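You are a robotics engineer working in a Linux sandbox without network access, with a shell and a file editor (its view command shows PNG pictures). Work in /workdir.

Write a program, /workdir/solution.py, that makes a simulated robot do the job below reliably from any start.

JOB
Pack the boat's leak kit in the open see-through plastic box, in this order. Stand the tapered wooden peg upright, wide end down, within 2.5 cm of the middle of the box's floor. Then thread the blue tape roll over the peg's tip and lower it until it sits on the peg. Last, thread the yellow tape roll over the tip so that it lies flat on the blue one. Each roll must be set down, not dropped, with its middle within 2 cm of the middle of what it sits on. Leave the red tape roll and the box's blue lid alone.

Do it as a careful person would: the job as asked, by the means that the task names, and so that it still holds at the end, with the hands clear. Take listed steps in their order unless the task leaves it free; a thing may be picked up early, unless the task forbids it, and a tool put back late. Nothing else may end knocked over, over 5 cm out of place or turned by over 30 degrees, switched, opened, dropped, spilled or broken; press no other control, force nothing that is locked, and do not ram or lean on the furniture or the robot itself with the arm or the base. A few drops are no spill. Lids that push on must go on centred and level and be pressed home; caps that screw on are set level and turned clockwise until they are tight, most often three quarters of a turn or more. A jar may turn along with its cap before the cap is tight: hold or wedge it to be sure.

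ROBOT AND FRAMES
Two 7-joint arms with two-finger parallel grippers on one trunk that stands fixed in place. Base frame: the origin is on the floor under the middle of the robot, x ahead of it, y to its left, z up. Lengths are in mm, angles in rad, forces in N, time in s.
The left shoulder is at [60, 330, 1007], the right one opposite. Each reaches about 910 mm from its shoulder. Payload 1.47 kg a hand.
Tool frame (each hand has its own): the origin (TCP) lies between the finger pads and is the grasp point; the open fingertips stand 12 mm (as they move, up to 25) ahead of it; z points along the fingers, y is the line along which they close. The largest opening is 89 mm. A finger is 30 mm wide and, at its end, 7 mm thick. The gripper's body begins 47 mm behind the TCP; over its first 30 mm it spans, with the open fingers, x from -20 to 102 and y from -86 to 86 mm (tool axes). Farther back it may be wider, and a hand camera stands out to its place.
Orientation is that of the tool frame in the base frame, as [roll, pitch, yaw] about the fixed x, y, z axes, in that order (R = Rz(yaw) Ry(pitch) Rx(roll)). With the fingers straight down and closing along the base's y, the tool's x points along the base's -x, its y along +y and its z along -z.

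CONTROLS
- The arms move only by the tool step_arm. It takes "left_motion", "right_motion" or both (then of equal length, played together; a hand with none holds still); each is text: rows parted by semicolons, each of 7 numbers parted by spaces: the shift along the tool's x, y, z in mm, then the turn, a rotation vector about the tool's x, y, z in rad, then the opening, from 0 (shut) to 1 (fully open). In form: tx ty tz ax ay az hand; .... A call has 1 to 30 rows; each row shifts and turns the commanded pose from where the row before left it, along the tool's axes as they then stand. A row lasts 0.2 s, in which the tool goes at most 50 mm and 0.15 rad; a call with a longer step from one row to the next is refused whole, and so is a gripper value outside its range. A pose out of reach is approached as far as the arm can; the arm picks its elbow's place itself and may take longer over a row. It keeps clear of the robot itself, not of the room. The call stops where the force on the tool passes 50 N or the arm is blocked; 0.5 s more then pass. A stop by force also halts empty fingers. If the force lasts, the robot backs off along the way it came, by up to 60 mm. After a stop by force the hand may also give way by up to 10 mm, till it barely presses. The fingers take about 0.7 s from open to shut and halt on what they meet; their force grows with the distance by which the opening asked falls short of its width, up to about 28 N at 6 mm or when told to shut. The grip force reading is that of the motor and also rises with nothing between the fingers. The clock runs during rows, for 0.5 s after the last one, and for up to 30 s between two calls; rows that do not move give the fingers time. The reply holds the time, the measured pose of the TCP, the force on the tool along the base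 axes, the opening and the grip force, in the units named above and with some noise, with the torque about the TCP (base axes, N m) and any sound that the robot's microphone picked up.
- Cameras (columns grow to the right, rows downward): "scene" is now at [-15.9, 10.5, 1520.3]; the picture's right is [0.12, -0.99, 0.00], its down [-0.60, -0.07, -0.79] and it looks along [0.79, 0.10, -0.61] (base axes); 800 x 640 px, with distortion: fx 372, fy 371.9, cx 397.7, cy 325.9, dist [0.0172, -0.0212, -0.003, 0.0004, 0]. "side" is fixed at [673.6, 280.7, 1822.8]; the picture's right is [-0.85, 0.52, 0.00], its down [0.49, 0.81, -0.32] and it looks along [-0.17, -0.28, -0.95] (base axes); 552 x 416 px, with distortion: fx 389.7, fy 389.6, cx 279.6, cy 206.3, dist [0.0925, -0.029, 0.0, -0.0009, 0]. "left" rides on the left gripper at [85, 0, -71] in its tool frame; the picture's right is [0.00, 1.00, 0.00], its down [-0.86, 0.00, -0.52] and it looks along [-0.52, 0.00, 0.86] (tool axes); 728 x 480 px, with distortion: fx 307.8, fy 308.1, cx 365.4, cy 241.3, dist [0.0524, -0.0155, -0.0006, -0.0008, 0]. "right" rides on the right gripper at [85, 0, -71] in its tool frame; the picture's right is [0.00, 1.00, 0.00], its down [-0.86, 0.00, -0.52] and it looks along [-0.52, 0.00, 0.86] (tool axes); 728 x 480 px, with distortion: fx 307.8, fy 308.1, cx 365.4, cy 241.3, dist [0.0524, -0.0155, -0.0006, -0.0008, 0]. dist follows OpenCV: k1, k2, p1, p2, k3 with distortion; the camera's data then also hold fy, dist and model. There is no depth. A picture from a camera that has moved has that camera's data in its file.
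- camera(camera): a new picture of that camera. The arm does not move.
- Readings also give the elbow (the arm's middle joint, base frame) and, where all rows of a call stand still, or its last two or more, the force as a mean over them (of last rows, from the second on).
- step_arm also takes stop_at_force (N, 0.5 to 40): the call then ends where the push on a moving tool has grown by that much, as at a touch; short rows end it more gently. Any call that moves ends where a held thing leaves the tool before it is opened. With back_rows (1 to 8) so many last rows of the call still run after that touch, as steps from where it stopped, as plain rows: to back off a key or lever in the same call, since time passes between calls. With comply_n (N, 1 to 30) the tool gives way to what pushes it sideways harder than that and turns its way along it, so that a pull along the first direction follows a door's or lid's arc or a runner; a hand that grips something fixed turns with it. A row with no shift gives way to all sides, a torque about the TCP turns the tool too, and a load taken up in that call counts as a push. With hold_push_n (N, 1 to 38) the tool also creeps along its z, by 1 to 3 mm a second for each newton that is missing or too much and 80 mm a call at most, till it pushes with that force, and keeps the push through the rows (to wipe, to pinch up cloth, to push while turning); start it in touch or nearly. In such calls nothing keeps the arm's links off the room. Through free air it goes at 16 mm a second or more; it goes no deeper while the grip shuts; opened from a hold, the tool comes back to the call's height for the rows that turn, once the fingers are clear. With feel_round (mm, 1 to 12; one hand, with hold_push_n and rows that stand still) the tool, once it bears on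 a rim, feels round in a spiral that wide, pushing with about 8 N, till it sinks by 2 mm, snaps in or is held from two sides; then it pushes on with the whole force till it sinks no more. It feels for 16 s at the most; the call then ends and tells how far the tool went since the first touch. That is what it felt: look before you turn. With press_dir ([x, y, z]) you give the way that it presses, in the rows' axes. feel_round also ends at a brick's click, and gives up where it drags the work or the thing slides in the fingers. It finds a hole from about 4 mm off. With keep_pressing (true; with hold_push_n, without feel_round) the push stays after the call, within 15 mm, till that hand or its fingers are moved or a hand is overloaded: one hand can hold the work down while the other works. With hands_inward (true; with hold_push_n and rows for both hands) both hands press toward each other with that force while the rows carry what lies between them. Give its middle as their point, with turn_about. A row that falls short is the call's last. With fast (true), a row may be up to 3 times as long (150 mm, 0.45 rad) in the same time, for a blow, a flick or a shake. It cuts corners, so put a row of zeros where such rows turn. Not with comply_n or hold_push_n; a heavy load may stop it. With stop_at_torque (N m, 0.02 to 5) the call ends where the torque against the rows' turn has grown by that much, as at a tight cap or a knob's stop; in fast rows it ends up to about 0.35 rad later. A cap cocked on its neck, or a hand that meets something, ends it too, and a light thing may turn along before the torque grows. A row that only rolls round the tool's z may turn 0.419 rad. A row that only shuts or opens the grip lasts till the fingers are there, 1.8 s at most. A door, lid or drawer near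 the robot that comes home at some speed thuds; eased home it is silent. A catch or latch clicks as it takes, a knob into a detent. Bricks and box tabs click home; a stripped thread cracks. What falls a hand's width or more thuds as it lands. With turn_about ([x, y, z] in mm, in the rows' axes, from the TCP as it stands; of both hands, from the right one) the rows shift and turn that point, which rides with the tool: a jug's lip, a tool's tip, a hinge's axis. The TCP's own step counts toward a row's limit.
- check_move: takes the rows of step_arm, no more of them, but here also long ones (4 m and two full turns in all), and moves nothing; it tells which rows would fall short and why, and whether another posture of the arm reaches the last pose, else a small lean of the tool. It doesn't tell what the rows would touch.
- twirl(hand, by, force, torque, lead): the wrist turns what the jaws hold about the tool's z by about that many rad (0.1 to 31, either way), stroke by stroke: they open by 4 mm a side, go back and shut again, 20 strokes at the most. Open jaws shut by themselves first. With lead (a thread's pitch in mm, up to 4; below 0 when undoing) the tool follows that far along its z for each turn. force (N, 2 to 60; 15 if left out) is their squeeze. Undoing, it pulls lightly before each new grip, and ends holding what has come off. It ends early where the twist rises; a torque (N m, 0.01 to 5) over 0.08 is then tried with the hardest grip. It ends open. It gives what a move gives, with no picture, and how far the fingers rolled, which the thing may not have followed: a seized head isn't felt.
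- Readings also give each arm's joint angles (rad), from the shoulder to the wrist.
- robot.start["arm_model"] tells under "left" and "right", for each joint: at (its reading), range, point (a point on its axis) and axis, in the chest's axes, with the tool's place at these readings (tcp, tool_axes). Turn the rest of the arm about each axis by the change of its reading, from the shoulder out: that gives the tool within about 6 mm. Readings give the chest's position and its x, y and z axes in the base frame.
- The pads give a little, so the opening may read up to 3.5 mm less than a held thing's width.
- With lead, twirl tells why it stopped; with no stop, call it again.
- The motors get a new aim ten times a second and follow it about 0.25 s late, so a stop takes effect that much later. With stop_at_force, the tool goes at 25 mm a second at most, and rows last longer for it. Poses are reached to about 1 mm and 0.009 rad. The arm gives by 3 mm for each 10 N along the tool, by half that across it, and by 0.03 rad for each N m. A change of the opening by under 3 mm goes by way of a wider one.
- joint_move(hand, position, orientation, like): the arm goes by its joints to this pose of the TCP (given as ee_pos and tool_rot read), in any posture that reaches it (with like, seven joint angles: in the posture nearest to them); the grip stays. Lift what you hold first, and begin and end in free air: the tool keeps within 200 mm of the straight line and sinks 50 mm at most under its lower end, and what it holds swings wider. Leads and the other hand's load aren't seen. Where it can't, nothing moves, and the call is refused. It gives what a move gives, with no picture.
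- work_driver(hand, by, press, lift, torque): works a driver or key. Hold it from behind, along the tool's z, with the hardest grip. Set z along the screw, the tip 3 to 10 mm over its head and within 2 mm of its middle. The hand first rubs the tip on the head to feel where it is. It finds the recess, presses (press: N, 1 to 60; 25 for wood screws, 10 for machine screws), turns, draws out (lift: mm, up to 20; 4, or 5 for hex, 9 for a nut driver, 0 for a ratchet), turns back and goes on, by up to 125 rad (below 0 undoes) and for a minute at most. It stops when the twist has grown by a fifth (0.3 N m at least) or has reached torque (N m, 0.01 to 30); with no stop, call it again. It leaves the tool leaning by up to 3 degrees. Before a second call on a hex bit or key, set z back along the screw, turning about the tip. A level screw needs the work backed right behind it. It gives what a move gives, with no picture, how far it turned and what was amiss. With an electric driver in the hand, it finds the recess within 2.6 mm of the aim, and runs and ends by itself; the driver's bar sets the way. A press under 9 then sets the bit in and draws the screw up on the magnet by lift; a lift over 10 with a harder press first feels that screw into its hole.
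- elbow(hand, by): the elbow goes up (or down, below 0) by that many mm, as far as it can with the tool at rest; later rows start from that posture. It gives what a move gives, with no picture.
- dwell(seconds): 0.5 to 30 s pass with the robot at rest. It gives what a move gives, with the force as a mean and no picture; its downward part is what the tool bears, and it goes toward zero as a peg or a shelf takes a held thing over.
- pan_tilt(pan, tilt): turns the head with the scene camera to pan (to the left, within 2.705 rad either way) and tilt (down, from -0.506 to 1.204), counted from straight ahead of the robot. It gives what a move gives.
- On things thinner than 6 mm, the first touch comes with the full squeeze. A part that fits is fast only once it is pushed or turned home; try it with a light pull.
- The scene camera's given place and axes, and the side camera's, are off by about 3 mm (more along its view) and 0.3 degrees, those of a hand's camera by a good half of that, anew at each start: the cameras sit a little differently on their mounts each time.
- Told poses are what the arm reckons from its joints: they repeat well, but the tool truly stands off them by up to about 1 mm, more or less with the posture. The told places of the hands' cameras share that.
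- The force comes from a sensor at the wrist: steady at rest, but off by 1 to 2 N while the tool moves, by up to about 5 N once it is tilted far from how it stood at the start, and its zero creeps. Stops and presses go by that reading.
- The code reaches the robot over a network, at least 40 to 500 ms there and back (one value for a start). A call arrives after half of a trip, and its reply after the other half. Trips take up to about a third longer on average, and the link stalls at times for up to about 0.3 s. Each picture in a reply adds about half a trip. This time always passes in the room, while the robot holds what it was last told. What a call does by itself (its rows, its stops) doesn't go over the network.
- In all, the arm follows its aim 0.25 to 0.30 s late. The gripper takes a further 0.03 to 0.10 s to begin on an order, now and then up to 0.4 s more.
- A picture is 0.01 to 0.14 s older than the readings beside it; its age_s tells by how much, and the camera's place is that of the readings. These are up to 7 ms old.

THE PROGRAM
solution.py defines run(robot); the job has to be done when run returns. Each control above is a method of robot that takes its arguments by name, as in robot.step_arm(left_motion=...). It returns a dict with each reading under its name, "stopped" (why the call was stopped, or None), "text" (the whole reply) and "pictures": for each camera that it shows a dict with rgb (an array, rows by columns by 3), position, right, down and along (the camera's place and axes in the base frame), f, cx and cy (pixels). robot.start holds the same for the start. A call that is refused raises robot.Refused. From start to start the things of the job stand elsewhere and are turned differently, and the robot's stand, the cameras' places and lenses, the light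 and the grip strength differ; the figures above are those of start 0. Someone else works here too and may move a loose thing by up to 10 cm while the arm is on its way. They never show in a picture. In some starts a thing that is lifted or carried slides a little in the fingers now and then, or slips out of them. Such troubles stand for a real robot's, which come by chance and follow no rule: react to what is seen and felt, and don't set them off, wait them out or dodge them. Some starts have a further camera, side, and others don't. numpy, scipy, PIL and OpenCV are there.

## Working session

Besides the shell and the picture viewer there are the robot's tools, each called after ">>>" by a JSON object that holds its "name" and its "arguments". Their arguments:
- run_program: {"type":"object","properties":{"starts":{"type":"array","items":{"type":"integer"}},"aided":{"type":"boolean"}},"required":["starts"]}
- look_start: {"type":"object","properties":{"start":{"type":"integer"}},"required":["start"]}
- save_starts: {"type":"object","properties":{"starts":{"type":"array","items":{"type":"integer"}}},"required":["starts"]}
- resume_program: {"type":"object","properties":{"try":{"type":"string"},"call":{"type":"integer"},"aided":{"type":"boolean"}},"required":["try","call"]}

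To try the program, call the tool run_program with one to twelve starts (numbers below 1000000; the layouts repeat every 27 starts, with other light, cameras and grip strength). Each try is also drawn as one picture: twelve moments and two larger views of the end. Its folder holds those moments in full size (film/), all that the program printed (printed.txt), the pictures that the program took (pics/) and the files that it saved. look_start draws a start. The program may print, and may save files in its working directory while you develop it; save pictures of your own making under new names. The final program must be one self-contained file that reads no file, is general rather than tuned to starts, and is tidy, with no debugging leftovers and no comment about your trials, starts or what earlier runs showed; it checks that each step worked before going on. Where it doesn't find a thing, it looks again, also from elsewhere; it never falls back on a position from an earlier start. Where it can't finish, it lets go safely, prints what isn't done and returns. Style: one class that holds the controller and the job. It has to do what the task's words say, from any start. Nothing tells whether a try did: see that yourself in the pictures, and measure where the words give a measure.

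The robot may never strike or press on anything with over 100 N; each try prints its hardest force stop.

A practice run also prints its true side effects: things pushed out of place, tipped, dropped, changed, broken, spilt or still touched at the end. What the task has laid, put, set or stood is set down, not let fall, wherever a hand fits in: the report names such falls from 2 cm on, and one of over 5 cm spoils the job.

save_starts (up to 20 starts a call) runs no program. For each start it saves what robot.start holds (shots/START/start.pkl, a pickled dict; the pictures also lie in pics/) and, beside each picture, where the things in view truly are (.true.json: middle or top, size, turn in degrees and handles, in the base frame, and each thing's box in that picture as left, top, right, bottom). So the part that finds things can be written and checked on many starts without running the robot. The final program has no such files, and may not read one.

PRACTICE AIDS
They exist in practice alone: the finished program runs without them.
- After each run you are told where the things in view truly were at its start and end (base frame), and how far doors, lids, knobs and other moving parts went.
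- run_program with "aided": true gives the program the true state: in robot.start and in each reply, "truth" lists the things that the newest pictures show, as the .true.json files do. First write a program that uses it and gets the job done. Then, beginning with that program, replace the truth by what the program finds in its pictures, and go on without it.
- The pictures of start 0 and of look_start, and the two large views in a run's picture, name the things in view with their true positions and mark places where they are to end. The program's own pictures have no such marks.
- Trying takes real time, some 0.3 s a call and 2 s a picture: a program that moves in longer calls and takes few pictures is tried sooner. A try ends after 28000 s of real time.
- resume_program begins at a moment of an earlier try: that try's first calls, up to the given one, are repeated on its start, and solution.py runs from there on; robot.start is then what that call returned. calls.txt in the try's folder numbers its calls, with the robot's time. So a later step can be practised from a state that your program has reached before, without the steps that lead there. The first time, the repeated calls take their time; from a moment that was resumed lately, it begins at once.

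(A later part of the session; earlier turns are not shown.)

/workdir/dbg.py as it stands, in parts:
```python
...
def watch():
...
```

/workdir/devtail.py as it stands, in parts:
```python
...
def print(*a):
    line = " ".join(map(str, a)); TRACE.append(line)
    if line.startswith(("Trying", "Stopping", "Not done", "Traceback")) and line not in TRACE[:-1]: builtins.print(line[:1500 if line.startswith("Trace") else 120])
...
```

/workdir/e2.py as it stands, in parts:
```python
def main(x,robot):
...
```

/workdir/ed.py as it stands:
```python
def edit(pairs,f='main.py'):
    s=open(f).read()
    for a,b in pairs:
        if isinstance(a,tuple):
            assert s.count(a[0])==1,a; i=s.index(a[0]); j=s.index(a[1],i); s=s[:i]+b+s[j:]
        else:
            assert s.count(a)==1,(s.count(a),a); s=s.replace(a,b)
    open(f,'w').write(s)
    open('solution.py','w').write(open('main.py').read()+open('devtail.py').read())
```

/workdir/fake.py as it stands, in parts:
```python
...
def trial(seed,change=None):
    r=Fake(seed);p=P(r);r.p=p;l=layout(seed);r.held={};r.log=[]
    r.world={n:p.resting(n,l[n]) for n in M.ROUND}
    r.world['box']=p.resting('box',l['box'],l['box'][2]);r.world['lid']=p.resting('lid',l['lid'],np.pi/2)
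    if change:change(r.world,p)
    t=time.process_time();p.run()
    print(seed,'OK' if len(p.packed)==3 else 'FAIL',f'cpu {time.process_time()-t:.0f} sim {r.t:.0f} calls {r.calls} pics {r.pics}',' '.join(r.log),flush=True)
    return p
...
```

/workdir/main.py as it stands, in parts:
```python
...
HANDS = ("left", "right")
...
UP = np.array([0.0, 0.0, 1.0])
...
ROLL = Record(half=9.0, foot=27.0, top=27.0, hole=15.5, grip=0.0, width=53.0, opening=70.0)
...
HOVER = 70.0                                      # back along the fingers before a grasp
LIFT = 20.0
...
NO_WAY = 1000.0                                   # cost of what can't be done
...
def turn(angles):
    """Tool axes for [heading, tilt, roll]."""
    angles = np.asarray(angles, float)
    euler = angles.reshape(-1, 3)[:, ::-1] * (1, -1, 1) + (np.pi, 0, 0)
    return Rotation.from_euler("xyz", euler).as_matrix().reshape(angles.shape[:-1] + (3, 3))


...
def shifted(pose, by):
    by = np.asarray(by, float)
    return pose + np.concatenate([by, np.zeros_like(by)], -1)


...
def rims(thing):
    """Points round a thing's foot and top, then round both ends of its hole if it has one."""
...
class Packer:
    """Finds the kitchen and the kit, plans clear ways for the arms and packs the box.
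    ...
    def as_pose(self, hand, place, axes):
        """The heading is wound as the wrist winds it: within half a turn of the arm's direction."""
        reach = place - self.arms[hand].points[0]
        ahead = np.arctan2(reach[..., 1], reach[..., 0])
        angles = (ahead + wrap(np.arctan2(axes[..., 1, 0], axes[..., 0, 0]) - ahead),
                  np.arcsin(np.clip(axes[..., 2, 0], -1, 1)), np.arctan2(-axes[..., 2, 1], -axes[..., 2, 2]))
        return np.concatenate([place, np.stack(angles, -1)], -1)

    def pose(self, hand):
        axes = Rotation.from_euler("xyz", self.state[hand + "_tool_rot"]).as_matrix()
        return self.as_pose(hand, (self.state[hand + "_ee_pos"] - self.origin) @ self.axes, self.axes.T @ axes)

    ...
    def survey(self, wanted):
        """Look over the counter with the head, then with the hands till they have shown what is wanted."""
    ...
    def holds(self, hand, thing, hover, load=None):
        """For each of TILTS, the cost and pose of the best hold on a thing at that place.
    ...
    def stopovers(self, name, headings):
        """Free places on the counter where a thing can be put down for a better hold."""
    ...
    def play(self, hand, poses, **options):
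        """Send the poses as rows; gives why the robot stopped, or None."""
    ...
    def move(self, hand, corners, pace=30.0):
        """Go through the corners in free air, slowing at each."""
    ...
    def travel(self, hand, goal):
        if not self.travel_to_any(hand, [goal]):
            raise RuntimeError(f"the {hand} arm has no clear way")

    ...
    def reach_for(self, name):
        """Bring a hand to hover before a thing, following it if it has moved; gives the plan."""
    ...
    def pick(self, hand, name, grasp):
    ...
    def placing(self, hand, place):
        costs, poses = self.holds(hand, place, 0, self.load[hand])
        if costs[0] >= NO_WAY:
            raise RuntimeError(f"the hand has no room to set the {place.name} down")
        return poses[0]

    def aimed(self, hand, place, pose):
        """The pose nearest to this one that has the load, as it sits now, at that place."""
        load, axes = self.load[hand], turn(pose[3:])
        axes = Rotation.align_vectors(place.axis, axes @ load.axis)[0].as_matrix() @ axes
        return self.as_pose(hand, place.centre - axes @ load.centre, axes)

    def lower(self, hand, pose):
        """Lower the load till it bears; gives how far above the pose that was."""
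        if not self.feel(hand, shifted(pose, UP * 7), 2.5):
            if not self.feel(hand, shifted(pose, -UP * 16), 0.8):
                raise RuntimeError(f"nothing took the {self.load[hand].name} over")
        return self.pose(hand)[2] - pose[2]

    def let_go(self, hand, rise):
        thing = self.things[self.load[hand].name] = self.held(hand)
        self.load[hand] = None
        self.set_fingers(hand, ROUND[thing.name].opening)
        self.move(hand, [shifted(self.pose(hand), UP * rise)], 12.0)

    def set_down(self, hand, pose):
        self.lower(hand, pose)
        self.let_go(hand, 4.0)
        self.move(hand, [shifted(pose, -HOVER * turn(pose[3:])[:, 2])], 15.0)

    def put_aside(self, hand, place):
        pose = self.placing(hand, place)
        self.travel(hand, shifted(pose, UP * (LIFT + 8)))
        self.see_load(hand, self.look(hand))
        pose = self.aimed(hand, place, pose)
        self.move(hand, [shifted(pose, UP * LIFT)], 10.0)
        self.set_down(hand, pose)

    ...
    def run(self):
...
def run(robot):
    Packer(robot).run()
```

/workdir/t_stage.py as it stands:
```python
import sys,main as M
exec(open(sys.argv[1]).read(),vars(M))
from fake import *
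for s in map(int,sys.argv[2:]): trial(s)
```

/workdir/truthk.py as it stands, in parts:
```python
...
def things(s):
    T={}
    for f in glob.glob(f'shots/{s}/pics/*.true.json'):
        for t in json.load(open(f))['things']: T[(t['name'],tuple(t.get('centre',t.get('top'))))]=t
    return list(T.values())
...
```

```bash
cd /workdir && cp main.py solution.py; grep -v "^detect(<>, \(box\|lid\|red\|blue\|yellow\)" runs/016_start15/trace.txt | cut -c1-170 | sed -n 14,140p
```

```text
  #7 t24 r 10r [-188.9  -28.1  226.8] [10.  0.  0.] F[-0.1, 0.0, -0.1] op88.8 g0.0   
route(left, [148.22 528.19 110.54  -0.17   0.79  -0.  ]) -> [array([148.22, 528.19, 110.54,  -0.17,   0.79,  -0.  ])]  [0.0s]
  #8 t27 l 10r [149.  527.5 111.9] [-10.  45.   0.] F[0.1, 0.6, 0.9] op52.1 g0.2   
  #9 camera left
detect(<>, peg) -> <peg [206.7 515.5  37.5] [0. 0. 1.] m0.87 p1.00>  [0.2s]
  #10 t30 l 5r [164.6 524.   96.3] [-10.  45.   0.] F[0.0, 0.5, 0.4] op52.1 g0.1 6.0  
  #11 t33 l 13r [198.9 516.7  61.2] [-10.  45.   0.] F[0.6, 0.3, 0.3] op52.1 g0.0 6.0  
  #12 camera left
  #13 t35 l 3r [198.7 516.6  61.3] [-10.  45.   0.] F[0.9, 0.8, 1.0] op30.0 g27.9   
hold(left, <peg [205.2 515.6  37.5] [0. 0. 1.] m0.98 p1.00>) -> None <peg [205.2 515.6  37.5] [-0.  0.  1.] m0.00 p0.00><peg [-12.2  -0.1  21.5] [ 0.71 -0.   -0.71] m0.00
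  #14 t36 l 3r [199.3 516.5  80.6] [-10.  45.   0.] F[0.1, 0.5, 0.1] op30.0 g27.4   
placing(left, <peg [ 60.  360.   14.2] [-0.96  0.26 -0.13] m0.00 p0.00>) -> [ 36.39 366.43  29.42  -3.4   -0.92  -0.  ]  [0.0s]
route(left, [ 36.39 366.43  57.42  -3.4   -0.92  -0.  ]) -> [[ 68.8  473.15 141.23  -0.97   0.36   0.  ] [ 87.32 436.48  82.65  -1.91  -0.06   0.  ] [ 40.16 416.66  70.  
  #15 t44 l 30r [ 74.6 431.7  80.2] [-119.  -10.    0.] F[0.2, 0.4, -0.6] op30.0 g27.7   
  #16 t48 l 21r [ 36.1 366.6  56.4] [-195.  -52.    0.] F[0.2, 1.0, -0.1] op30.0 g28.1   
  #17 camera left
  #18 t50 l 3r [ 37.2 366.2  38.7] [-195.  -53.   -0.] F[0.1, 0.6, 0.2] op30.0 g28.2   
  #19 t52 l 6r [ 35.9 367.1  27.3] [-195.  -53.   -0.] F[0.4, 0.7, 0.8] op30.0 g27.8 3.5 stopped in row 6 (left hand): the force on the tool changed by as much 
lower(left, [ 36.39 366.43  17.6   -3.4   -0.92  -0.  ]) -> 9.70466084337226  [0.0s]
  #21 t55 l 3r [ 35.9 367.1  27.3] [-195.  -53.   -0.] F[-0.1, 0.6, 0.7] op52.1 g0.1   
  #22 t56 l 2r [ 35.9 367.1  30.7] [-195.  -53.   -0.] F[0.6, 1.1, 0.4] op52.1 g0.0   
  #23 t58 l 6r [-16.9 381.   60.5] [-195.  -52.    0.] F[-0.1, 0.9, 0.2] op52.1 g0.0   
route(left, [-183.7   576.83  227.      0.      0.      0.  ]) -> [[ -58.58  429.92  102.13   -2.55   -0.69    0.  ] [-100.29  478.89  143.75   -1.7    -0.46    0.  ] [-1
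  #24 t65 l 30r [-132.5  514.7  175.5] [-61. -16.   0.] F[0.1, 0.1, -0.1] op52.1 g0.1   
  #25 t69 l 14r [-183.4  576.6  226.8] [-0. -0.  0.] F[0.3, 0.2, 0.0] op52.1 g0.0   
Trying staged [ 59.52 360.62  23.97] [-0.96  0.26 -0.14]
Trying again: staged: the peg lies on its side
  #27 camera scene
detect(<>, peg) -> <peg [ 56.7 359.9  14.2] [-0.92  0.36 -0.13] m0.67 p1.00>  [0.2s]
route(right, [-40.  330.  210.    0.    0.9   0. ]) -> [[-188.78  -35.4   226.5     0.17    0.      0.  ] [ -70.55  159.51  218.25    0.31    0.31    0.  ] [ -45.24  289.
  #28 t76 r 20r [-39.7 330.2 210.5] [-0. 52.  0.] F[-0.2, -0.3, 0.0] op88.8 g0.0   
  #29 camera right
detect(<>, peg) -> <peg [ 59.8 359.8  14.2] [-0.95  0.27 -0.13] m0.76 p1.00>  [0.3s]
plan(peg) -> <plan right [ 35.47 366.82  27.18   2.86  -1.09  -0.  ] None>  [1.1s]
route(right, [-24.18 384.23  59.4    2.86  -1.09  -0.  ]) -> [[ -92.42  357.39  275.7    -0.      0.75    0.01] [-129.94  304.13  169.49    1.43   -0.11    0.  ] [ -85.59
  #30 t85 r 30r [-123.2  306.9  154.3] [ 95. -16.   0.] F[-0.2, -0.7, 0.5] op52.1 g0.1   
  #31 t91 r 23r [-24.8 384.1  59.4] [164. -63.   0.] F[0.1, 0.0, -0.2] op52.1 g0.1   
  #32 camera right
detect(<>, peg) -> None  [0.0s]
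  #33 t93 r 5r [ -7.1 378.9  50. ] [164. -63.   0.] F[-0.4, -0.2, -0.2] op52.1 g0.0 6.0  
  #34 t96 r 13r [ 35.1 367.2  27.2] [164. -63.   0.] F[-0.4, -0.2, -0.3] op52.1 g0.0 6.0  
  #35 camera right
  #36 t99 r 6r [-24.4 384.9  59.3] [163. -63.  -0.] F[-0.1, -0.3, -0.2] op52.1 g0.0   
Trying again: the peg is not between the fingers
route(right, [-189.36  -27.6   227.      0.17    0.      0.  ]) -> [[ -94.88  379.5    88.55    2.84   -1.11   -0.01] [-168.61  186.    170.85    1.46   -0.58   -0.  ] [-
  #37 t106 r 30r [-177.1   85.6  193.1] [ 51. -19.   0.] F[0.0, -0.2, -0.1] op52.1 g0.0   
  #38 t109 r 12r [-189.4  -27.6  227. ] [10. -0. -0.] F[0.1, 0.1, -0.3] op52.1 g0.1   
  #40 camera scene
detect(<>, peg) -> <peg [ 55.3 359.   14.2] [-0.94  0.32 -0.13] m0.68 p1.00>  [0.3s]
route(right, [-40.  330.  210.    0.    0.9   0. ]) -> [[ -98.31   69.81  250.2    -0.03    0.05   -0.  ] [-113.07  124.85  268.53   -0.1    -0.3    -0.  ] [-152.58  190.
  #41 t119 r 27r [-39.1 329.1 210. ] [ 0. 52. -0.] F[-0.2, 0.2, -0.4] op52.1 g0.1   
  #42 camera right
detect(<>, peg) -> <peg [ 59.9 359.8  14.2] [-0.95  0.27 -0.13] m0.75 p1.00>  [0.2s]
plan(peg) -> <plan right [ 35.54 366.77  27.18   2.86  -1.09  -0.  ] None>  [0.9s]
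route(right, [-24.2  383.89  59.4    2.86  -1.09  -0.  ]) -> [[-147.68  335.87  219.8    -0.01    0.9    -0.  ] [-204.56  356.12  134.43    1.59    0.13   -0.  ] [-123.7 
  #43 t128 r 30r [-195.6  356.7  133.3] [100.   1.  -0.] F[0.0, 0.3, -0.2] op52.1 g0.1   
  #44 t134 r 25r [-24.2 384.4  58.8] [165. -63.   1.] F[-0.7, -0.5, -0.2] op52.1 g0.0   
  #45 camera right
detect(<>, peg) -> None  [0.0s]
  #46 t136 r 4r [ -6.6 377.6  51.1] [164. -63.  -0.] F[-0.2, -0.6, 0.7] op52.1 g0.0 6.0  
  #47 t139 r 13r [ 35.2 367.6  26.8] [164. -63.  -0.] F[-0.3, -0.2, 0.2] op52.1 g0.1 6.0  
  #48 camera right
  #49 t141 r 6r [-24.8 384.2  59. ] [164. -62.   0.] F[0.0, 0.0, -0.1] op52.1 g0.0   
Trying again: the peg is not between the fingers
route(right, [-189.36  -27.6   227.      0.17    0.      0.  ]) -> [[-134.28  329.7   140.      2.87   -1.09    0.  ] [-146.97  178.28  143.      1.48   -0.54    0.  ] [-
  #50 t149 r 30r [-160.5  116.5  170.6] [ 61. -21.   0.] F[-0.1, 0.0, -0.3] op52.1 g0.0   
  #51 t152 r 14r [-189.5  -27.4  227.6] [10.  0.  0.] F[-0.1, 0.1, -0.1] op52.1 g0.0   
  #53 camera scene
detect(<>, peg) -> <peg [ 54.9 359.   14.2] [-0.94  0.31 -0.13] m0.67 p1.00>  [0.2s]
route(right, [-40.  330.  210.    0.    0.9   0. ]) -> [array([-40. , 330. , 210. ,   0. ,   0.9,   0. ])]  [0.0s]
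  #54 t157 r 11r [-40.9 330.3 209.4] [-0. 52. -0.] F[-0.1, -0.1, 0.2] op52.1 g0.1   
  #55 camera right
detect(<>, peg) -> <peg [ 60.  359.8  14.2] [-0.95  0.27 -0.13] m0.75 p1.00>  [0.2s]
plan(peg) -> <plan right [ 35.63 366.83  27.18   2.86  -1.09  -0.  ] None>  [0.8s]
route(right, [-24.11 383.96  59.4    2.86  -1.09  -0.  ]) -> [[-132.88  360.4   180.38    0.09    0.77   -0.  ] [-152.48  346.13  173.4     1.43    0.23   -0.  ] [-165.32
  #56 t166 r 30r [-154.9  350.1  151.3] [106.  -3.  -0.] F[0.1, 0.3, -0.4] op52.1 g0.0   
  #57 t172 r 26r [-24.1 383.5  58.6] [164. -63.   1.] F[-0.3, 0.0, -0.3] op52.1 g0.1   
  #58 camera right
detect(<>, peg) -> None  [0.0s]
  #59 t174 r 4r [ -7.4 378.9  50.3] [163. -63.  -1.] F[-0.5, -0.1, 0.0] op52.1 g0.1 6.0  
  #60 t177 r 13r [ 36.1 366.8  26.6] [165. -63.   1.] F[-0.2, 0.0, 0.0] op52.1 g0.0 6.0  
  #61 camera right
  #62 t179 r 6r [-24.2 384.1  59.9] [164. -63.  -0.] F[-0.2, 0.0, -0.2] op52.1 g0.1   
Trying again: the peg is not between the fingers
route(right, [-189.36  -27.6   227.      0.17    0.      0.  ]) -> [[ -62.47  370.11   82.3     2.85   -1.25   -0.01] [-136.13  195.82  143.45    1.95   -0.6    -0.  ] [-
  #63 t186 r 30r [-188.4   38.9  205.4] [ 63. -18.  -0.] F[-0.1, 0.0, -0.2] op52.1 g0.1   
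  #64 t190 r 13r [-188.8  -27.6  227.1] [10. -0.  0.] F[0.1, 0.0, 0.0] op52.1 g0.1   
  #66 camera scene
detect(<>, peg) -> <peg [ 54.7 359.3  14.2] [-0.94  0.32 -0.13] m0.68 p1.00>  [0.3s]
route(right, [-40.  330.  210.    0.    0.9   0. ]) -> [[-151.51   48.43  222.75    0.17    0.22    0.  ] [-158.65  159.52  196.87    0.09    0.41    0.  ] [-105.81  240.
  #67 t197 r 17r [-39.5 329.4 209.5] [-0. 51.  0.] F[-0.6, -0.1, -0.2] op52.1 g0.0   
  #68 camera right
detect(<>, peg) -> <peg [ 60.  359.5  14.2] [-0.96  0.26 -0.13] m0.76 p1.00>  [0.2s]
plan(peg) -> <plan right [ 38.49 365.7   31.21   2.87  -0.66  -0.  ] <peg [ 60.  360.   37.5] [0. 0. 1.] m0.00 p0.00>>  [5.7s]
route(right, [ -2.6  377.33  86.67   2.87  -0.66  -0.  ]) -> [[-110.36  349.77  194.71    0.58    0.3     0.  ] [-121.41  353.35  148.09    1.3     0.02    0.  ] [ -92.16
  #69 t211 r 30r [-104.1  347.1  131.3] [104.  -9.  -1.] F[0.2, 0.1, 0.0] op52.1 g0.1   
  #70 t214 r 16r [ -2.8 376.5  85.8] [164. -37.   0.] F[0.2, 0.0, 0.5] op52.1 g0.0   
  #71 camera right
detect(<>, peg) -> <peg [ 55.7 361.2  14.2] [-0.95  0.29 -0.13] m0.78 p0.98>  [0.3s]
  #72 t217 r 4r [  6.4 376.1  71. ] [163. -38.  -0.] F[-0.4, 0.1, -0.2] op52.1 g0.2 6.0  
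  #73 t220 r 13r [ 35.  367.2  31.5] [164. -37.   0.] F[-0.2, -0.1, -0.2] op52.1 g0.1 6.0  
  #74 camera right
  #75 t222 r 3r [ 34.6 367.7  33.3] [164. -37.   0.] F[0.2, 0.6, 2.3] op25.2 g28.0   
hold(right, <peg [ 56.4 361.6  14.2] [-0.95  0.29 -0.13] m0.83 p0.92>) -> None <peg [ 56.4 361.6  14.2] [-0.95  0.29 -0.13] m0.00 p0.00><peg [-6.3  0.3 28.9] [ 0.87  0.  
  #76 t224 r 3r [ 35.2 366.9  49.1] [163. -37.  -0.] F[0.1, -0.2, -0.4] op0.0 g17.1  stopped in row 3 (right hand): the held thing left the tool; the comma 
Trying again: the peg slipped out of the fingers
route(right, [-189.36  -27.6   227.      0.17    0.      0.  ]) -> [[ -20.93  268.43   93.8     2.17   -0.49   -0.01] [ -77.07  169.75  138.2     1.51   -0.33   -0.  ] [-
  #78 t232 r 30r [-151.3   39.9  196.4] [36. -6.  0.] F[0.0, 0.1, -0.1] op0.0 g17.6   
  #79 t234 r 6r [-189.8  -27.3  227.3] [10.  0. -0.] F[-0.2, 0.5, 0.5] op0.0 g17.3   
Not done: stand the peg in the middle of the box
Not done: seat the blue roll on the peg
Not done: lay the yellow roll on the blue one
frame [ 563.25 -247.94  910.  ] [1. 0. 0.]
```

```bash
cd /workdir && grep -v "^detect" runs/016_start21/trace.txt | cut -c1-230 | sed -n 14,42p; cat tr.py
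```

```text
route(left, [217.68 546.71  87.59  -1.4    1.13  -0.  ]) -> [array([217.68, 546.71,  87.59,  -1.4 ,   1.13,  -0.  ])]  [0.0s]
  #9 t34 l 21r [219.7 547.3  87.1] [-80.  65.   0.] F[-1.0, 0.2, 2.0] op52.1 g0.0   
  #10 camera left
route(left, [216.94 546.56  81.09  -1.4    1.22  -0.  ]) -> [array([216.94, 546.56,  81.09,  -1.4 ,   1.22,  -0.  ])]  [0.0s]
  #11 t37 l 2r [217.4 546.6  81.5] [-80.  70.   0.] F[-0.6, -0.2, 1.6] op52.1 g0.1   
  #12 camera left
  #13 t40 l 5r [221.8 527.6  72.9] [-80.  70.   0.] F[-1.2, 0.0, 1.8] op52.1 g0.1 6.0  
  #14 t43 l 13r [229.3 481.6  57.3] [-79.  70.  -1.] F[-1.0, -0.4, 1.6] op52.1 g0.1 6.0  
  #15 camera left
  #16 t45 l 3r [229.2 481.6  57.7] [-79.  70.  -1.] F[-0.8, -0.5, 2.3] op29.2 g28.2   
hold(left, <peg [229.4 472.9  37.5] [0. 0. 1.] m0.99 p1.00>) -> None <peg [229.4 472.9  37.5] [0. 0. 1.] m0.00 p0.00><peg [-15.9   1.2  15.1] [ 0.94  0.01 -0.35] m0.00 p0.00> [0.0s]
  #17 t47 l 3r [230.4 481.8  77.2] [-80.  70.  -0.] F[-0.9, -0.7, 1.6] op29.2 g28.1   
placing(left, <peg [ 60.  460.   14.2] [ 0.27  0.95 -0.13] m0.00 p0.00>) -> [ 64.59 480.7   31.35   1.3   -0.49   0.  ]  [0.0s]
route(left, [ 64.59 480.7   59.35   1.3   -0.49   0.  ]) -> [[230.38 481.83 220.    -1.4    1.22  -0.  ] [160.49 536.55 220.     0.06   0.37  -0.  ] [100.99 480.7  220.     0.96  -0.49   0.  ] [ 64.59 480.7   59.35   1.3   -0.49  
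  #18 t54 l 30r [160.4 536.1 219.9] [ 3. 21.  0.] F[-0.1, 0.1, -0.2] op29.2 g28.0   
  #19 t60 l 24r [ 64.6 480.   59.4] [ 74. -28.  -0.] F[-0.4, -0.2, 0.2] op29.2 g27.8   
  #20 camera left
hold(left, <peg [ 63.7 459.   41.7] [0.27 0.89 0.37] m0.69 p0.93>) -> None <peg [ 63.7 459.   41.7] [0.27 0.89 0.37] m0.00 p0.00><peg [-9.7  4.6 25.4] [ 0.64  0.03 -0.77] m0.00 p0.00> [0.0s]
  #21 t63 l 7r [ 67.3 485.2  53.9] [ 77. -53.   1.] F[-5.9, -1.6, 30.7] op29.2 g27.6   
Trying again: the left arm did not get there (None)
placing(left, <peg [ 60.  460.   37.5] [0. 0. 1.] m0.00 p0.00>) -> [ 61.92 470.17  63.01  -1.2    0.7   -0.03]  [0.0s]
route(left, [ 61.92 470.17  91.01  -1.2    0.7   -0.03]) -> None  [0.7s]
Trying again: the left arm has no clear way
placing(left, <peg [ 60.  460.   37.5] [0. 0. 1.] m0.00 p0.00>) -> [ 61.92 470.17  63.01  -1.2    0.7   -0.03]  [0.0s]
route(left, [ 61.92 470.17  91.01  -1.2    0.7   -0.03]) -> None  [0.6s]
Trying again: the left arm has no clear way
placing(left, <peg [ 60.  460.   37.5] [0. 0. 1.] m0.00 p0.00>) -> [ 61.92 470.17  63.01  -1.2    0.7   -0.03]  [0.0s]
route(left, [ 61.92 470.17  91.01  -1.2    0.7   -0.03]) -> None  [0.7s]
Trying again: the left arm has no clear way
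from data import *
import sys
run,s=int(sys.argv[1]),int(sys.argv[2]);L=load(run,s);prev=layout(s);ns=list(map(int,sys.argv[3:]));ims=[]
for n in cams(L):
    p,v=restore(L,n) if n in ns else (M.Record(**dict(zip('st origin axes opening load things packed'.split(),pickle.loads(L[n][1]['memory'])))),None)
    T=true_things(L[n][2],s,p,prev)
    if n in ns:
        print(n,L[n][1]['camera'],[f"{k} {t.centre.round(1)} t{t.tilt}" for k,t in T.items() if k not in('lid','red')])
        im=bgr(L,n)
        for h in M.HANDS:
            if p.load[h]:draw(im,v,p.held(h),(0,0,255))
        for t in p.things.values():draw(im,v,t)
        ims.append(im)
k=len(ns);mont(ims,'viz/a.png',2 if k<=6 else 3,1 if k<=4 else .75,ns)
```

```bash
cd /workdir && python tr.py 16 21 15 20 && cp viz/a.png viz/b.png && python tr.py 16 15 17 29 32 35 71 74
```

```text
15 left ['peg [229.2 474.5  37.5] t0', 'blue [ 74.6 335.    9. ] t0', 'yellow [182.4 546.6   9. ] t0']
20 left ['peg [ 60.2 459.4  55.5] t98', 'blue [ 74.6 335.    9. ] t0', 'yellow [182.4 546.6   9. ] t0', 'box [ 81.3 109.4  34. ] t0']
17 left ['peg [ 60.1 359.9  52.5] t97', 'blue [107.  294.8   9. ] t0', 'yellow [228.4 615.7   9. ] t0', 'box [ 81.9 107.9  34. ] t0']
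29 right ['peg [ 63.1 357.9  15.5] t98', 'blue [107.  294.8   9. ] t0', 'yellow [228.4 615.7   9. ] t0', 'box [ 81.9 107.9  34. ] t0']
32 right ['peg [ 63.1 357.9  15.5] t98', 'blue [107.  294.8   9. ] t0', 'yellow [228.4 615.7   9. ] t0', 'box [ 81.9 107.9  34. ] t0']
35 right ['peg [ 63.1 357.9  15.5] t98', 'blue [107.  294.8   9. ] t0', 'yellow [228.4 615.7   9. ] t0', 'box [ 81.9 107.9  34. ] t0']
71 right ['peg [ 63.1 357.9  15.5] t98', 'blue [107.  294.8   9. ] t0', 'yellow [228.4 615.7   9. ] t0', 'box [ 81.9 107.9  34. ] t0']
74 right ['peg [ 63.1 357.9  15.5] t98', 'blue [107.  294.8   9. ] t0', 'yellow [228.4 615.7   9. ] t0', 'box [ 81.9 107.9  34. ] t0']
```

View /workdir/viz/a.png

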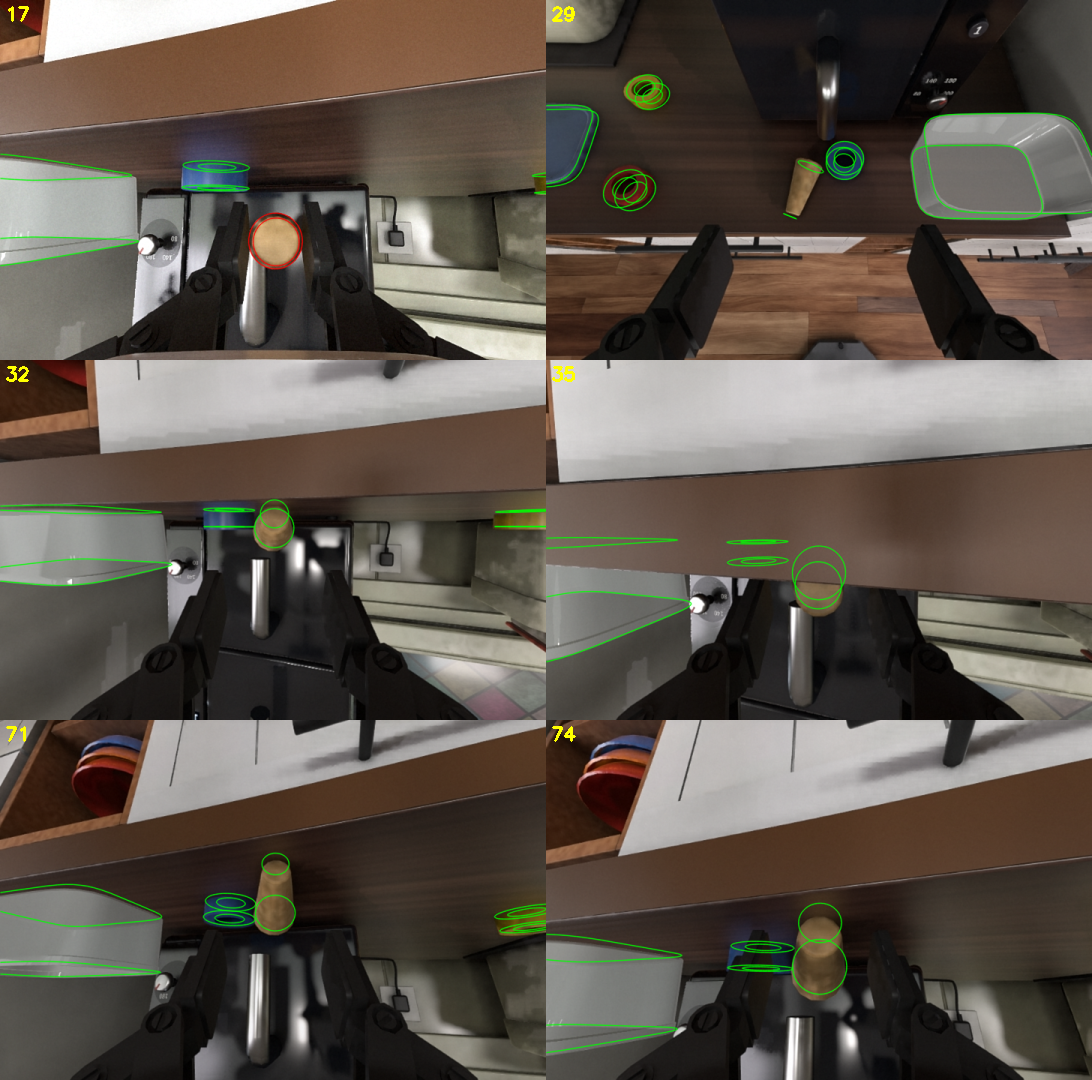

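View /workdir/viz/b.png

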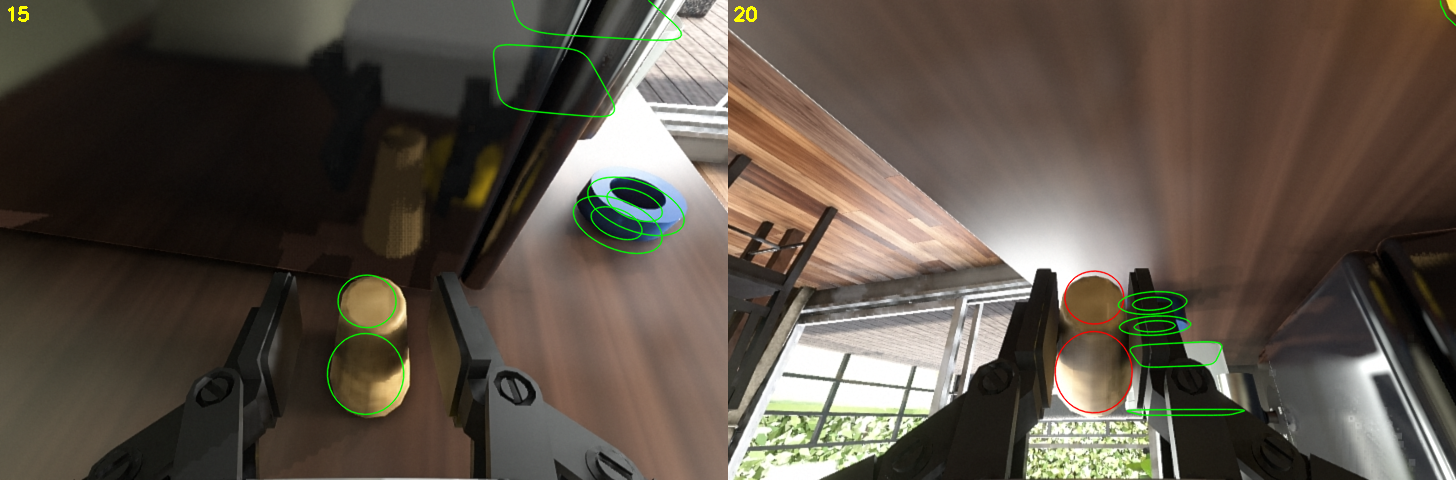

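```bash
cd /workdir && python - <<'E'
from ed import edit
edit([
("TILTS = np.radians(np.r_[-55:81:5, 90:141:10])    # of the hand against the held thing's axis\n",
 "TILTS = np.radians(np.r_[-90:-69:10, -30:86:5, 90:131:10])    # of the hand against the held thing's axis\n"),
("""            if name in ("box", "peg"):
                votes = np.where(beyond, np.minimum(votes, 0), votes)
""","""            if name in ("box", "peg"):
                votes = np.where(beyond, 0 if name in self.in_hands() else np.minimum(votes, 0), votes)
"""),
("        busy = self.packed + [load.name for load in self.load.values() if load]\n","        busy = self.packed + self.in_hands()\n"),
("""    def held(self, hand):
""","""    def in_hands(self):
        return [load.name for load in self.load.values() if load]

    def held(self, hand):
"""),
("""        usable = (axes[..., 2, 2] < -0.15) & (abs(axes[..., 2, 1]) < 0.3)
""","""        lying_peg = thing.name == "peg" and thing.axis[2] < 0.5 and not load
        steep = 0.95 if lying_peg else -0.05    # only upright fingers reach below a lying peg's widest line
        usable = (axes[..., 2, 2] < -steep) & (abs(axes[..., 2, 1]) < 0.3) & (poses[..., 4] < 1.5)
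"""),
("""                             + 0.3 * askew ** 2 + 30 * ends[:, 5] ** 2)
""","""                             + 0.3 * askew ** 2 + 30 * ends[:, 5] ** 2 + 200 * skimming ** 2)
"""),
("""            costs[usable] = (""","""            skimming = np.maximum(-0.3 - ends[:, 4], 0)    # the camera looks along the counter
            costs[usable] = ("""),
("""        stopped = self.play(hand, poses)
        if stopped or np.linalg.norm(self.pose(hand)[:3] - here[:3]) > 8:
""","""        stopped = self.play(hand, poses[1:])
        if stopped or np.linalg.norm(self.pose(hand)[:3] - here[:3]) > 8:
            misses = abs(poses - self.pose(hand)) @ (1, 1, 1, 100, 100, 100)
            self.play(hand, poses[max(misses.argmin() - 4, 0):max(misses.argmin(), 1)][::-1])
"""),
('''        """Go through the corners in free air, slowing at each."""
        poses, here = [], self.pose(hand)
''','''        """Go through the corners in free air, slowing at each; back off if the arm doesn't get there."""
        here = self.pose(hand)
        poses = [here]
'''),
(("    def aimed(self","    def lower(self"),'''    def aimed(self, hand, place, pose):
        """The pose nearest to this one that has the load at that place; planned anew if the load has tipped."""
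        load, axes = self.load[hand], turn(pose[3:])
        righting = Rotation.align_vectors(place.axis, axes @ load.axis)[0]
        if righting.magnitude() > 0.06:
            return self.placing(hand, place)
        axes = righting.as_matrix() @ axes
        return self.as_pose(hand, place.centre - axes @ load.centre, axes)

'''),
("""        self.move(hand, [shifted(pose, UP * LIFT)], 10.0)
        self.set_down""","""        self.travel(hand, shifted(pose, UP * LIFT))
        self.set_down"""),
("""                break
            self.move(hand, [shifted(pose, UP * rise)], 10.0)
""","""                break
            self.travel(hand, shifted(pose, UP * rise))
"""),
(("    def empty_hands(self","    def run(self"),'''    def put_back(self, hand):
        """Put the load on a free spot, or else where it was taken."""
        places = self.stopovers(self.load[hand].name, [None])
        costs = [self.holds(hand, place, HOVER, self.load[hand])[0][0] for place in places]
        if min(costs, default=NO_WAY) < NO_WAY:
            self.put_aside(hand, places[np.argmin(costs)])
        else:
            self.travel(hand, self.taken[hand][0])
            self.set_down(hand, self.taken[hand][1])

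    def empty_hands(self):
        """Put down whatever a hand still holds; with no way to a good spot, on what lies right below it."""
        for hand in [hand for hand in HANDS if self.load[hand]]:
            self.setbacks[HANDS.index(hand)] += 1
            try:
                self.put_back(hand)
            except RuntimeError:
                if self.load[hand] is None or self.held(hand).centre[0] < ROLL.foot:
                    raise
                self.lower(hand, shifted(self.pose(hand), -UP * rims(self.held(hand))[..., 2].min()))
                self.let_go(hand, HOVER)

'''),
("if failures > 4 or","if failures > 6 or"),
])
E
grep -n "usable = " main.py
cat > stage_lie.py <<'E'

# ======================= practice staging: lay the peg gently on its side, forget it, go on
_step = Packer.take_step
def lay(self, hand, headings):
    for heading in headings:
        places = self.stopovers("peg", [heading])
        costs = [self.holds(hand, p, HOVER, self.load[hand])[0][0] for p in places]
        if min(costs) < NO_WAY:
            self.put_aside(hand, places[np.argmin(costs)])
            print("Trying staged", self.things["peg"].centre, self.things["peg"].axis)
            del self.things["peg"]
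            raise RuntimeError("staged: the peg lies on its side")
    raise RuntimeError("cannot stage")
def staged(self, in_doubt):
    n = getattr(self, "stage", 0)
    if n >= 2: return _step(self, in_doubt)
    if in_doubt or "peg" not in self.things or "box" not in self.things: self.survey(["peg", "box"][:1 + ("box" not in self.things)])
    rng = np.random.default_rng(int(abs(self.robot.start["left_ee_pos"][0]) * 10))
    plan = self.reach_for("peg")
    self.pick(plan.hand, "peg", plan.grasp)
    self.stage = n + 1
    lay(self, plan.hand, rng.uniform(-np.pi, np.pi, 6) if n else (2.8, -2.8, 3.1))
Packer.take_step = staged
E
```

```text
819:        usable = (axes[..., 2, 2] < -steep) & (abs(axes[..., 2, 1]) < 0.3) & (poses[..., 4] < 1.5)
```

```bash
cd /workdir && python - <<'E'
from ed import edit
edit([
("-30:86:5,","-30:81:5,"),
("0.95 if lying_peg else -0.05 ","0.945 if lying_peg else 0.07 "),
(" & (poses[..., 4] < 1.5)\n","\n"),
])
E
cp main.py solution.py
(OMP_NUM_THREADS=1 timeout 560 python fake.py $(seq 0 26) > /tmp/a.txt 2>&1 &  OMP_NUM_THREADS=1 timeout 560 python t_stage.py stage_lie.py 0 3 6 9 12 15 18 21 > /tmp/b.txt 2>&1; wait); grep -c OK /tmp/a.txt; grep -v " OK " /tmp/a.txt; sed 's/R pick blue.*//; s/L pick blue.*//' /tmp/b.txt | grep -v "Trying again: staged" | cut -c1-400
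```

```text
26
Trying again: the right arm has no clear way
Trying again: the right arm has no clear way
Trying again: the right arm has no clear way
Trying again: the right arm has no clear way
Trying again: the right arm has no clear way
Trying again: the right arm has no clear way
Trying again: the right arm has no clear way
Not done: seat the blue roll on the peg
Not done: lay the yellow roll on the blue one
10 FAIL cpu 56 sim 257 calls 149 pics 57 R pick peg h30 t40 put [78. 63. 41.] h-90 t40; L pick blue h-10 t45 put [ 60. 440.   9.] h-20 t45; R pick blue h35 t40 put [ 60. 440.   9.] h40 t40; R pick blue h37 t40 put [ 60. 260.   9.] h20 t40; R pick blue h26 t40 put [ 60. 440.   9.] h40 t40; R pick blue h41 t40 put [ 60. 260.   9.] h20 t40; R pick blue h25 t40 put [ 60. 260.   9.] h20 t40; R pick blue h21 t40 put [ 60. 260.   9.] h20 t40; R pick blue h19 t40 put [ 60. 260.   9.] h20 t40;
   SHORT [-3.31  1.36 33.35 11.19 -5.37  1.7 ]
Trying staged [ 60.   280.    14.03] [-0.93  0.33 -0.13]
Trying again: cannot stage
0 OK cpu 23 sim 184 calls 81 pics 30 R pick peg h10 t35 put [ 60. 280.  14.] h143 t-61; R pick peg h160 t-18 put [ 60. 500.  37.] h30 t80; L pick peg h-13 t35 put [ 62. 113.  41.] h-10 t35; 
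Trying staged [ 60.   340.    14.04] [-0.93  0.33 -0.13]
Trying staged [ 60.   340.    14.04] [-0.64  0.76 -0.13]
3 OK cpu 29 sim 239 calls 111 pics 36 R pick peg h0 t40 put [ 60. 340.  14.] h147 t-56; R pick peg h160 t-18 put [ 60. 340.  14.] h130 t-18; R pick peg h130 t-18 put [ 60. 420.  37.] h40 t80; R pick peg h37 t35 put [ 71. 173.  41.] h10 t35; 
Trying staged [ 60.   280.    14.04] [-0.93  0.33 -0.13]
Trying staged [ 85.   400.    14.04] [-0.9  -0.41 -0.13]
Trying again: the hand has no room to set the peg down
Trying again: the right arm has no clear way
Trying again: the right arm has no clear way
Trying again: the right arm has no clear way
Trying again: the right arm has no clear way
Not done: stand the peg in the middle of the box
Not done: seat the blue roll on the peg
Not done: lay the yellow roll on the blue one
6 FAIL cpu 178 sim 164 calls 67 pics 23 R pick peg h-30 t30 put [ 60. 280.  14.] h139 t-66; R pick peg h160 t-18 put [ 85. 400.  14.] h205 t-18; R pick peg h205 t-18 put [ 85. 400.  37.] h10 t80;
Trying staged [ 60.   280.    14.04] [-0.93  0.33 -0.13]
Trying staged [ 60.   280.    14.04] [-0.98  0.12 -0.13]
Trying again: the hand has no room to set the peg down
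Trying again: the hand has no room to set the peg down
Trying again: the hand has no room to set the peg down
Trying again: the hand has no room to set the peg down
Trying again: the hand has no room to set the peg down
Not done: stand the peg in the middle of the box
Not done: seat the blue roll on the peg
Not done: lay the yellow roll on the blue one
9 FAIL cpu 34 sim 279 calls 124 pics 30 R pick peg h40 t35 put [ 60. 280.  14.] h143 t-61; R pick peg h160 t-18 put [ 60. 280.  14.] h173 t-18; R pick peg h173 t-18 put [ 60. 280.  14.] h173 t-18; R pick peg h173 t-18 put [ 60. 280.  14.] h173 t-18; R pick peg h173 t-18 put [ 60. 280.  14.] h173 t-18; R pick peg h173 t-18 put [ 60. 280.  13.] h173 t-18; R pick peg h173 t-18 put [ 60. 280.  14.] h1
```

```bash
cd /workdir && cp main_v10.py solution.py && cat dbg.py && mkdir -p /tmp/old && cp main_v10.py /tmp/old/main.py && (OMP_NUM_THREADS=1 timeout 300 python -c "
import sys;sys.path.insert(0,'/tmp/old');import main;print(main.__file__)
from fake import *
trial(10)" | tail -1 | cut -c1-400 & OMP_NUM_THREADS=1 timeout 300 python -c "
from dbg import *
watch();trial(10)" | head -20 | cut -c1-300; wait)
```

```text
from fake import *
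def setup(seed):
    r=Fake(seed);p=P(r);r.p=p;l=layout(seed);r.held={};r.log=[]
    r.world={n:p.resting(n,l[n]) for n in M.ROUND}
    r.world['box']=p.resting('box',l['box'],l['box'][2]);r.world['lid']=p.resting('lid',l['lid'],np.pi/2)
    p.find_kitchen();p.read_arms();p.choose_parks();p.survey(['box','peg']);return p
def table(p,thing,hover=M.HOVER):
    for h in M.HANDS:
        c,ps=p.holds(h,thing,hover);print(' ',h,' '.join(f't{np.degrees(t):.0f}/h{np.degrees(q[3]):.0f}:{x:.1f}' for t,x,q in zip(M.TILTS,c,ps) if x<1000))
if __name__=='__main__':
    p=setup(18);print(p.parks,[a.points[0] for a in p.arms.values()]);table(p,p.things['peg']);table(p,*p.goal('peg'),0);print(p.plan('peg'))
    p=setup(21);print(p.parks,[a.points[0] for a in p.arms.values()]);p.things['peg']=p.goal('peg')[0];p.packed=['peg'];table(p,p.things['blue']);table(p,*p.goal('blue'),0);print([s.centre for s in p.stopovers('blue',[None])])
def why(p,hand,poses,load=None,opening=None):
    links,strain=M.follow(p.arms[hand],p.joints(hand),poses[None])
    opening=opening or p.opening[hand] or p.state[hand+'_opening'];load=p.load[hand]
    tool=np.concatenate(list(M.hand_balls(opening))+([M.thing_balls(load)] if load else []))
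    b=np.r_[M.carried(tool,poses[-1]),links[0,-1]];out=[]
    for k,B in enumerate([M.COUNTER,*M.FIXTURES]):
        g=M.block_distance(b[:,:3],B)-b[:,3];out.append((g.min().round(),f'fix{k-1}',g.argmin()-len(tool)))
    for n,t in p.things.items():
        g=M.thing_distance(b[:,:3],t)-b[:,3];out.append((g.min().round(),n,g.argmin()-len(tool)))
    print('   strain',strain[0,-1].round(1),strain.max().round(1),'gap',p.gaps(hand,poses[None,-1:],links[:,-1:],opening,load=load).round(),[(float(a),b,int(c)) for a,b,c in sorted(out)[:3]])
def watch():
    old=M.Packer.route
    def route(p,hand,goal):
        r=old(p,hand,goal)
        if r is not None:return r
        else:
            print('  route fail',hand,p.pose(hand),goal);why(p,hand,p.pose(hand)[None]);why(p,hand,np.linspace(p.pose(hand),goal,40))
    M.Packer.route=route
10 FAIL cpu 27 sim 204 calls 115 pics 43 R pick peg h30 t40 put [78. 63. 41.] h-90 t40; L pick blue h-10 t45 put [ 60. 440.   9.] h-20 t45; R pick blue h35 t40 put [ 60. 440.   9.] h40 t40; R pick blue h37 t40 put [ 60. 260.   9.] h20 t40; R pick blue h26 t40 put [ 60. 440.   9.] h40 t40; R pick blue h41 t40 put [ 60. 260.   9.] h20 t40; R pick blue h25 t40 put [ 60. 260.   9.] h20 t40;
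  route fail right [ 55.72 436.99  48.97   0.61   0.7   -0.  ] [ 78.   126.65 129.11  -1.57   0.7   -0.  ]
   strain 0.0 0.0 gap [[19.]] [(19.0, 'fix-1', -5), (47.0, 'fix6', -15), (60.0, 'fix7', -15)]
   strain 0.0 0.0 gap [[1.]] [(1.0, 'fix8', -29), (16.0, 'fix4', -24), (21.0, 'fix3', -24)]
Trying again: the right arm has no clear way
  route fail right [ 55.84 436.82  48.96   0.65   0.7   -0.  ] [ 77.99 126.65 129.1   -1.57   0.7   -0.  ]
   strain 0.0 0.0 gap [[19.]] [(19.0, 'fix-1', -6), (45.0, 'fix6', -15), (58.0, 'fix7', -15)]
   strain 0.0 0.0 gap [[1.]] [(1.0, 'fix8', -29), (16.0, 'fix4', -24), (21.0, 'fix3', -24)]
Trying again: the right arm has no clear way
  route fail right [ 55.28 257.74  48.97   0.45   0.7   -0.  ] [ 77.99 126.61 129.1   -1.57   0.7   -0.  ]
   strain 0.0 0.0 gap [[19.]] [(19.0, 'fix-1', -10), (45.0, 'fix6', -39), (45.0, 'fix7', -39)]
   strain 0.0 0.0 gap [[1.]] [(1.0, 'fix8', -29), (16.0, 'fix4', -24), (21.0, 'fix3', -24)]
Trying again: the right arm has no clear way
  route fail right [ 56.04 436.58  48.97   0.71   0.7    0.  ] [ 78.01 126.62 129.1   -1.57   0.7    0.  ]
   strain 0.0 0.0 gap [[19.]] [(19.0, 'fix-1', -2), (42.0, 'fix6', -15), (56.0, 'fix7', -15)]
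   strain 0.0 0.0 gap [[1.]] [(1.0, 'fix8', -29), (16.0, 'fix4', -24), (21.0, 'fix3', -24)]
Trying again: the right arm has no clear way
  route fail right [ 55.24 257.82  48.97   0.43   0.7    0.  ] [ 78.   126.63 129.1   -1.57   0.7    0.  ]
   strain 0.0 0.0 gap [[19.]] [(19.0, 'fix-1', -4), (45.0, 'fix6', -39), (45.0, 'fix7', -39)]
   strain 0.0 0.0 gap [[1.]] [(1.0, 'fix8', -29), (16.0, 'fix4', -24), (21.0, 'fix3', -24)]
Trying again: the right arm has no clear way
```

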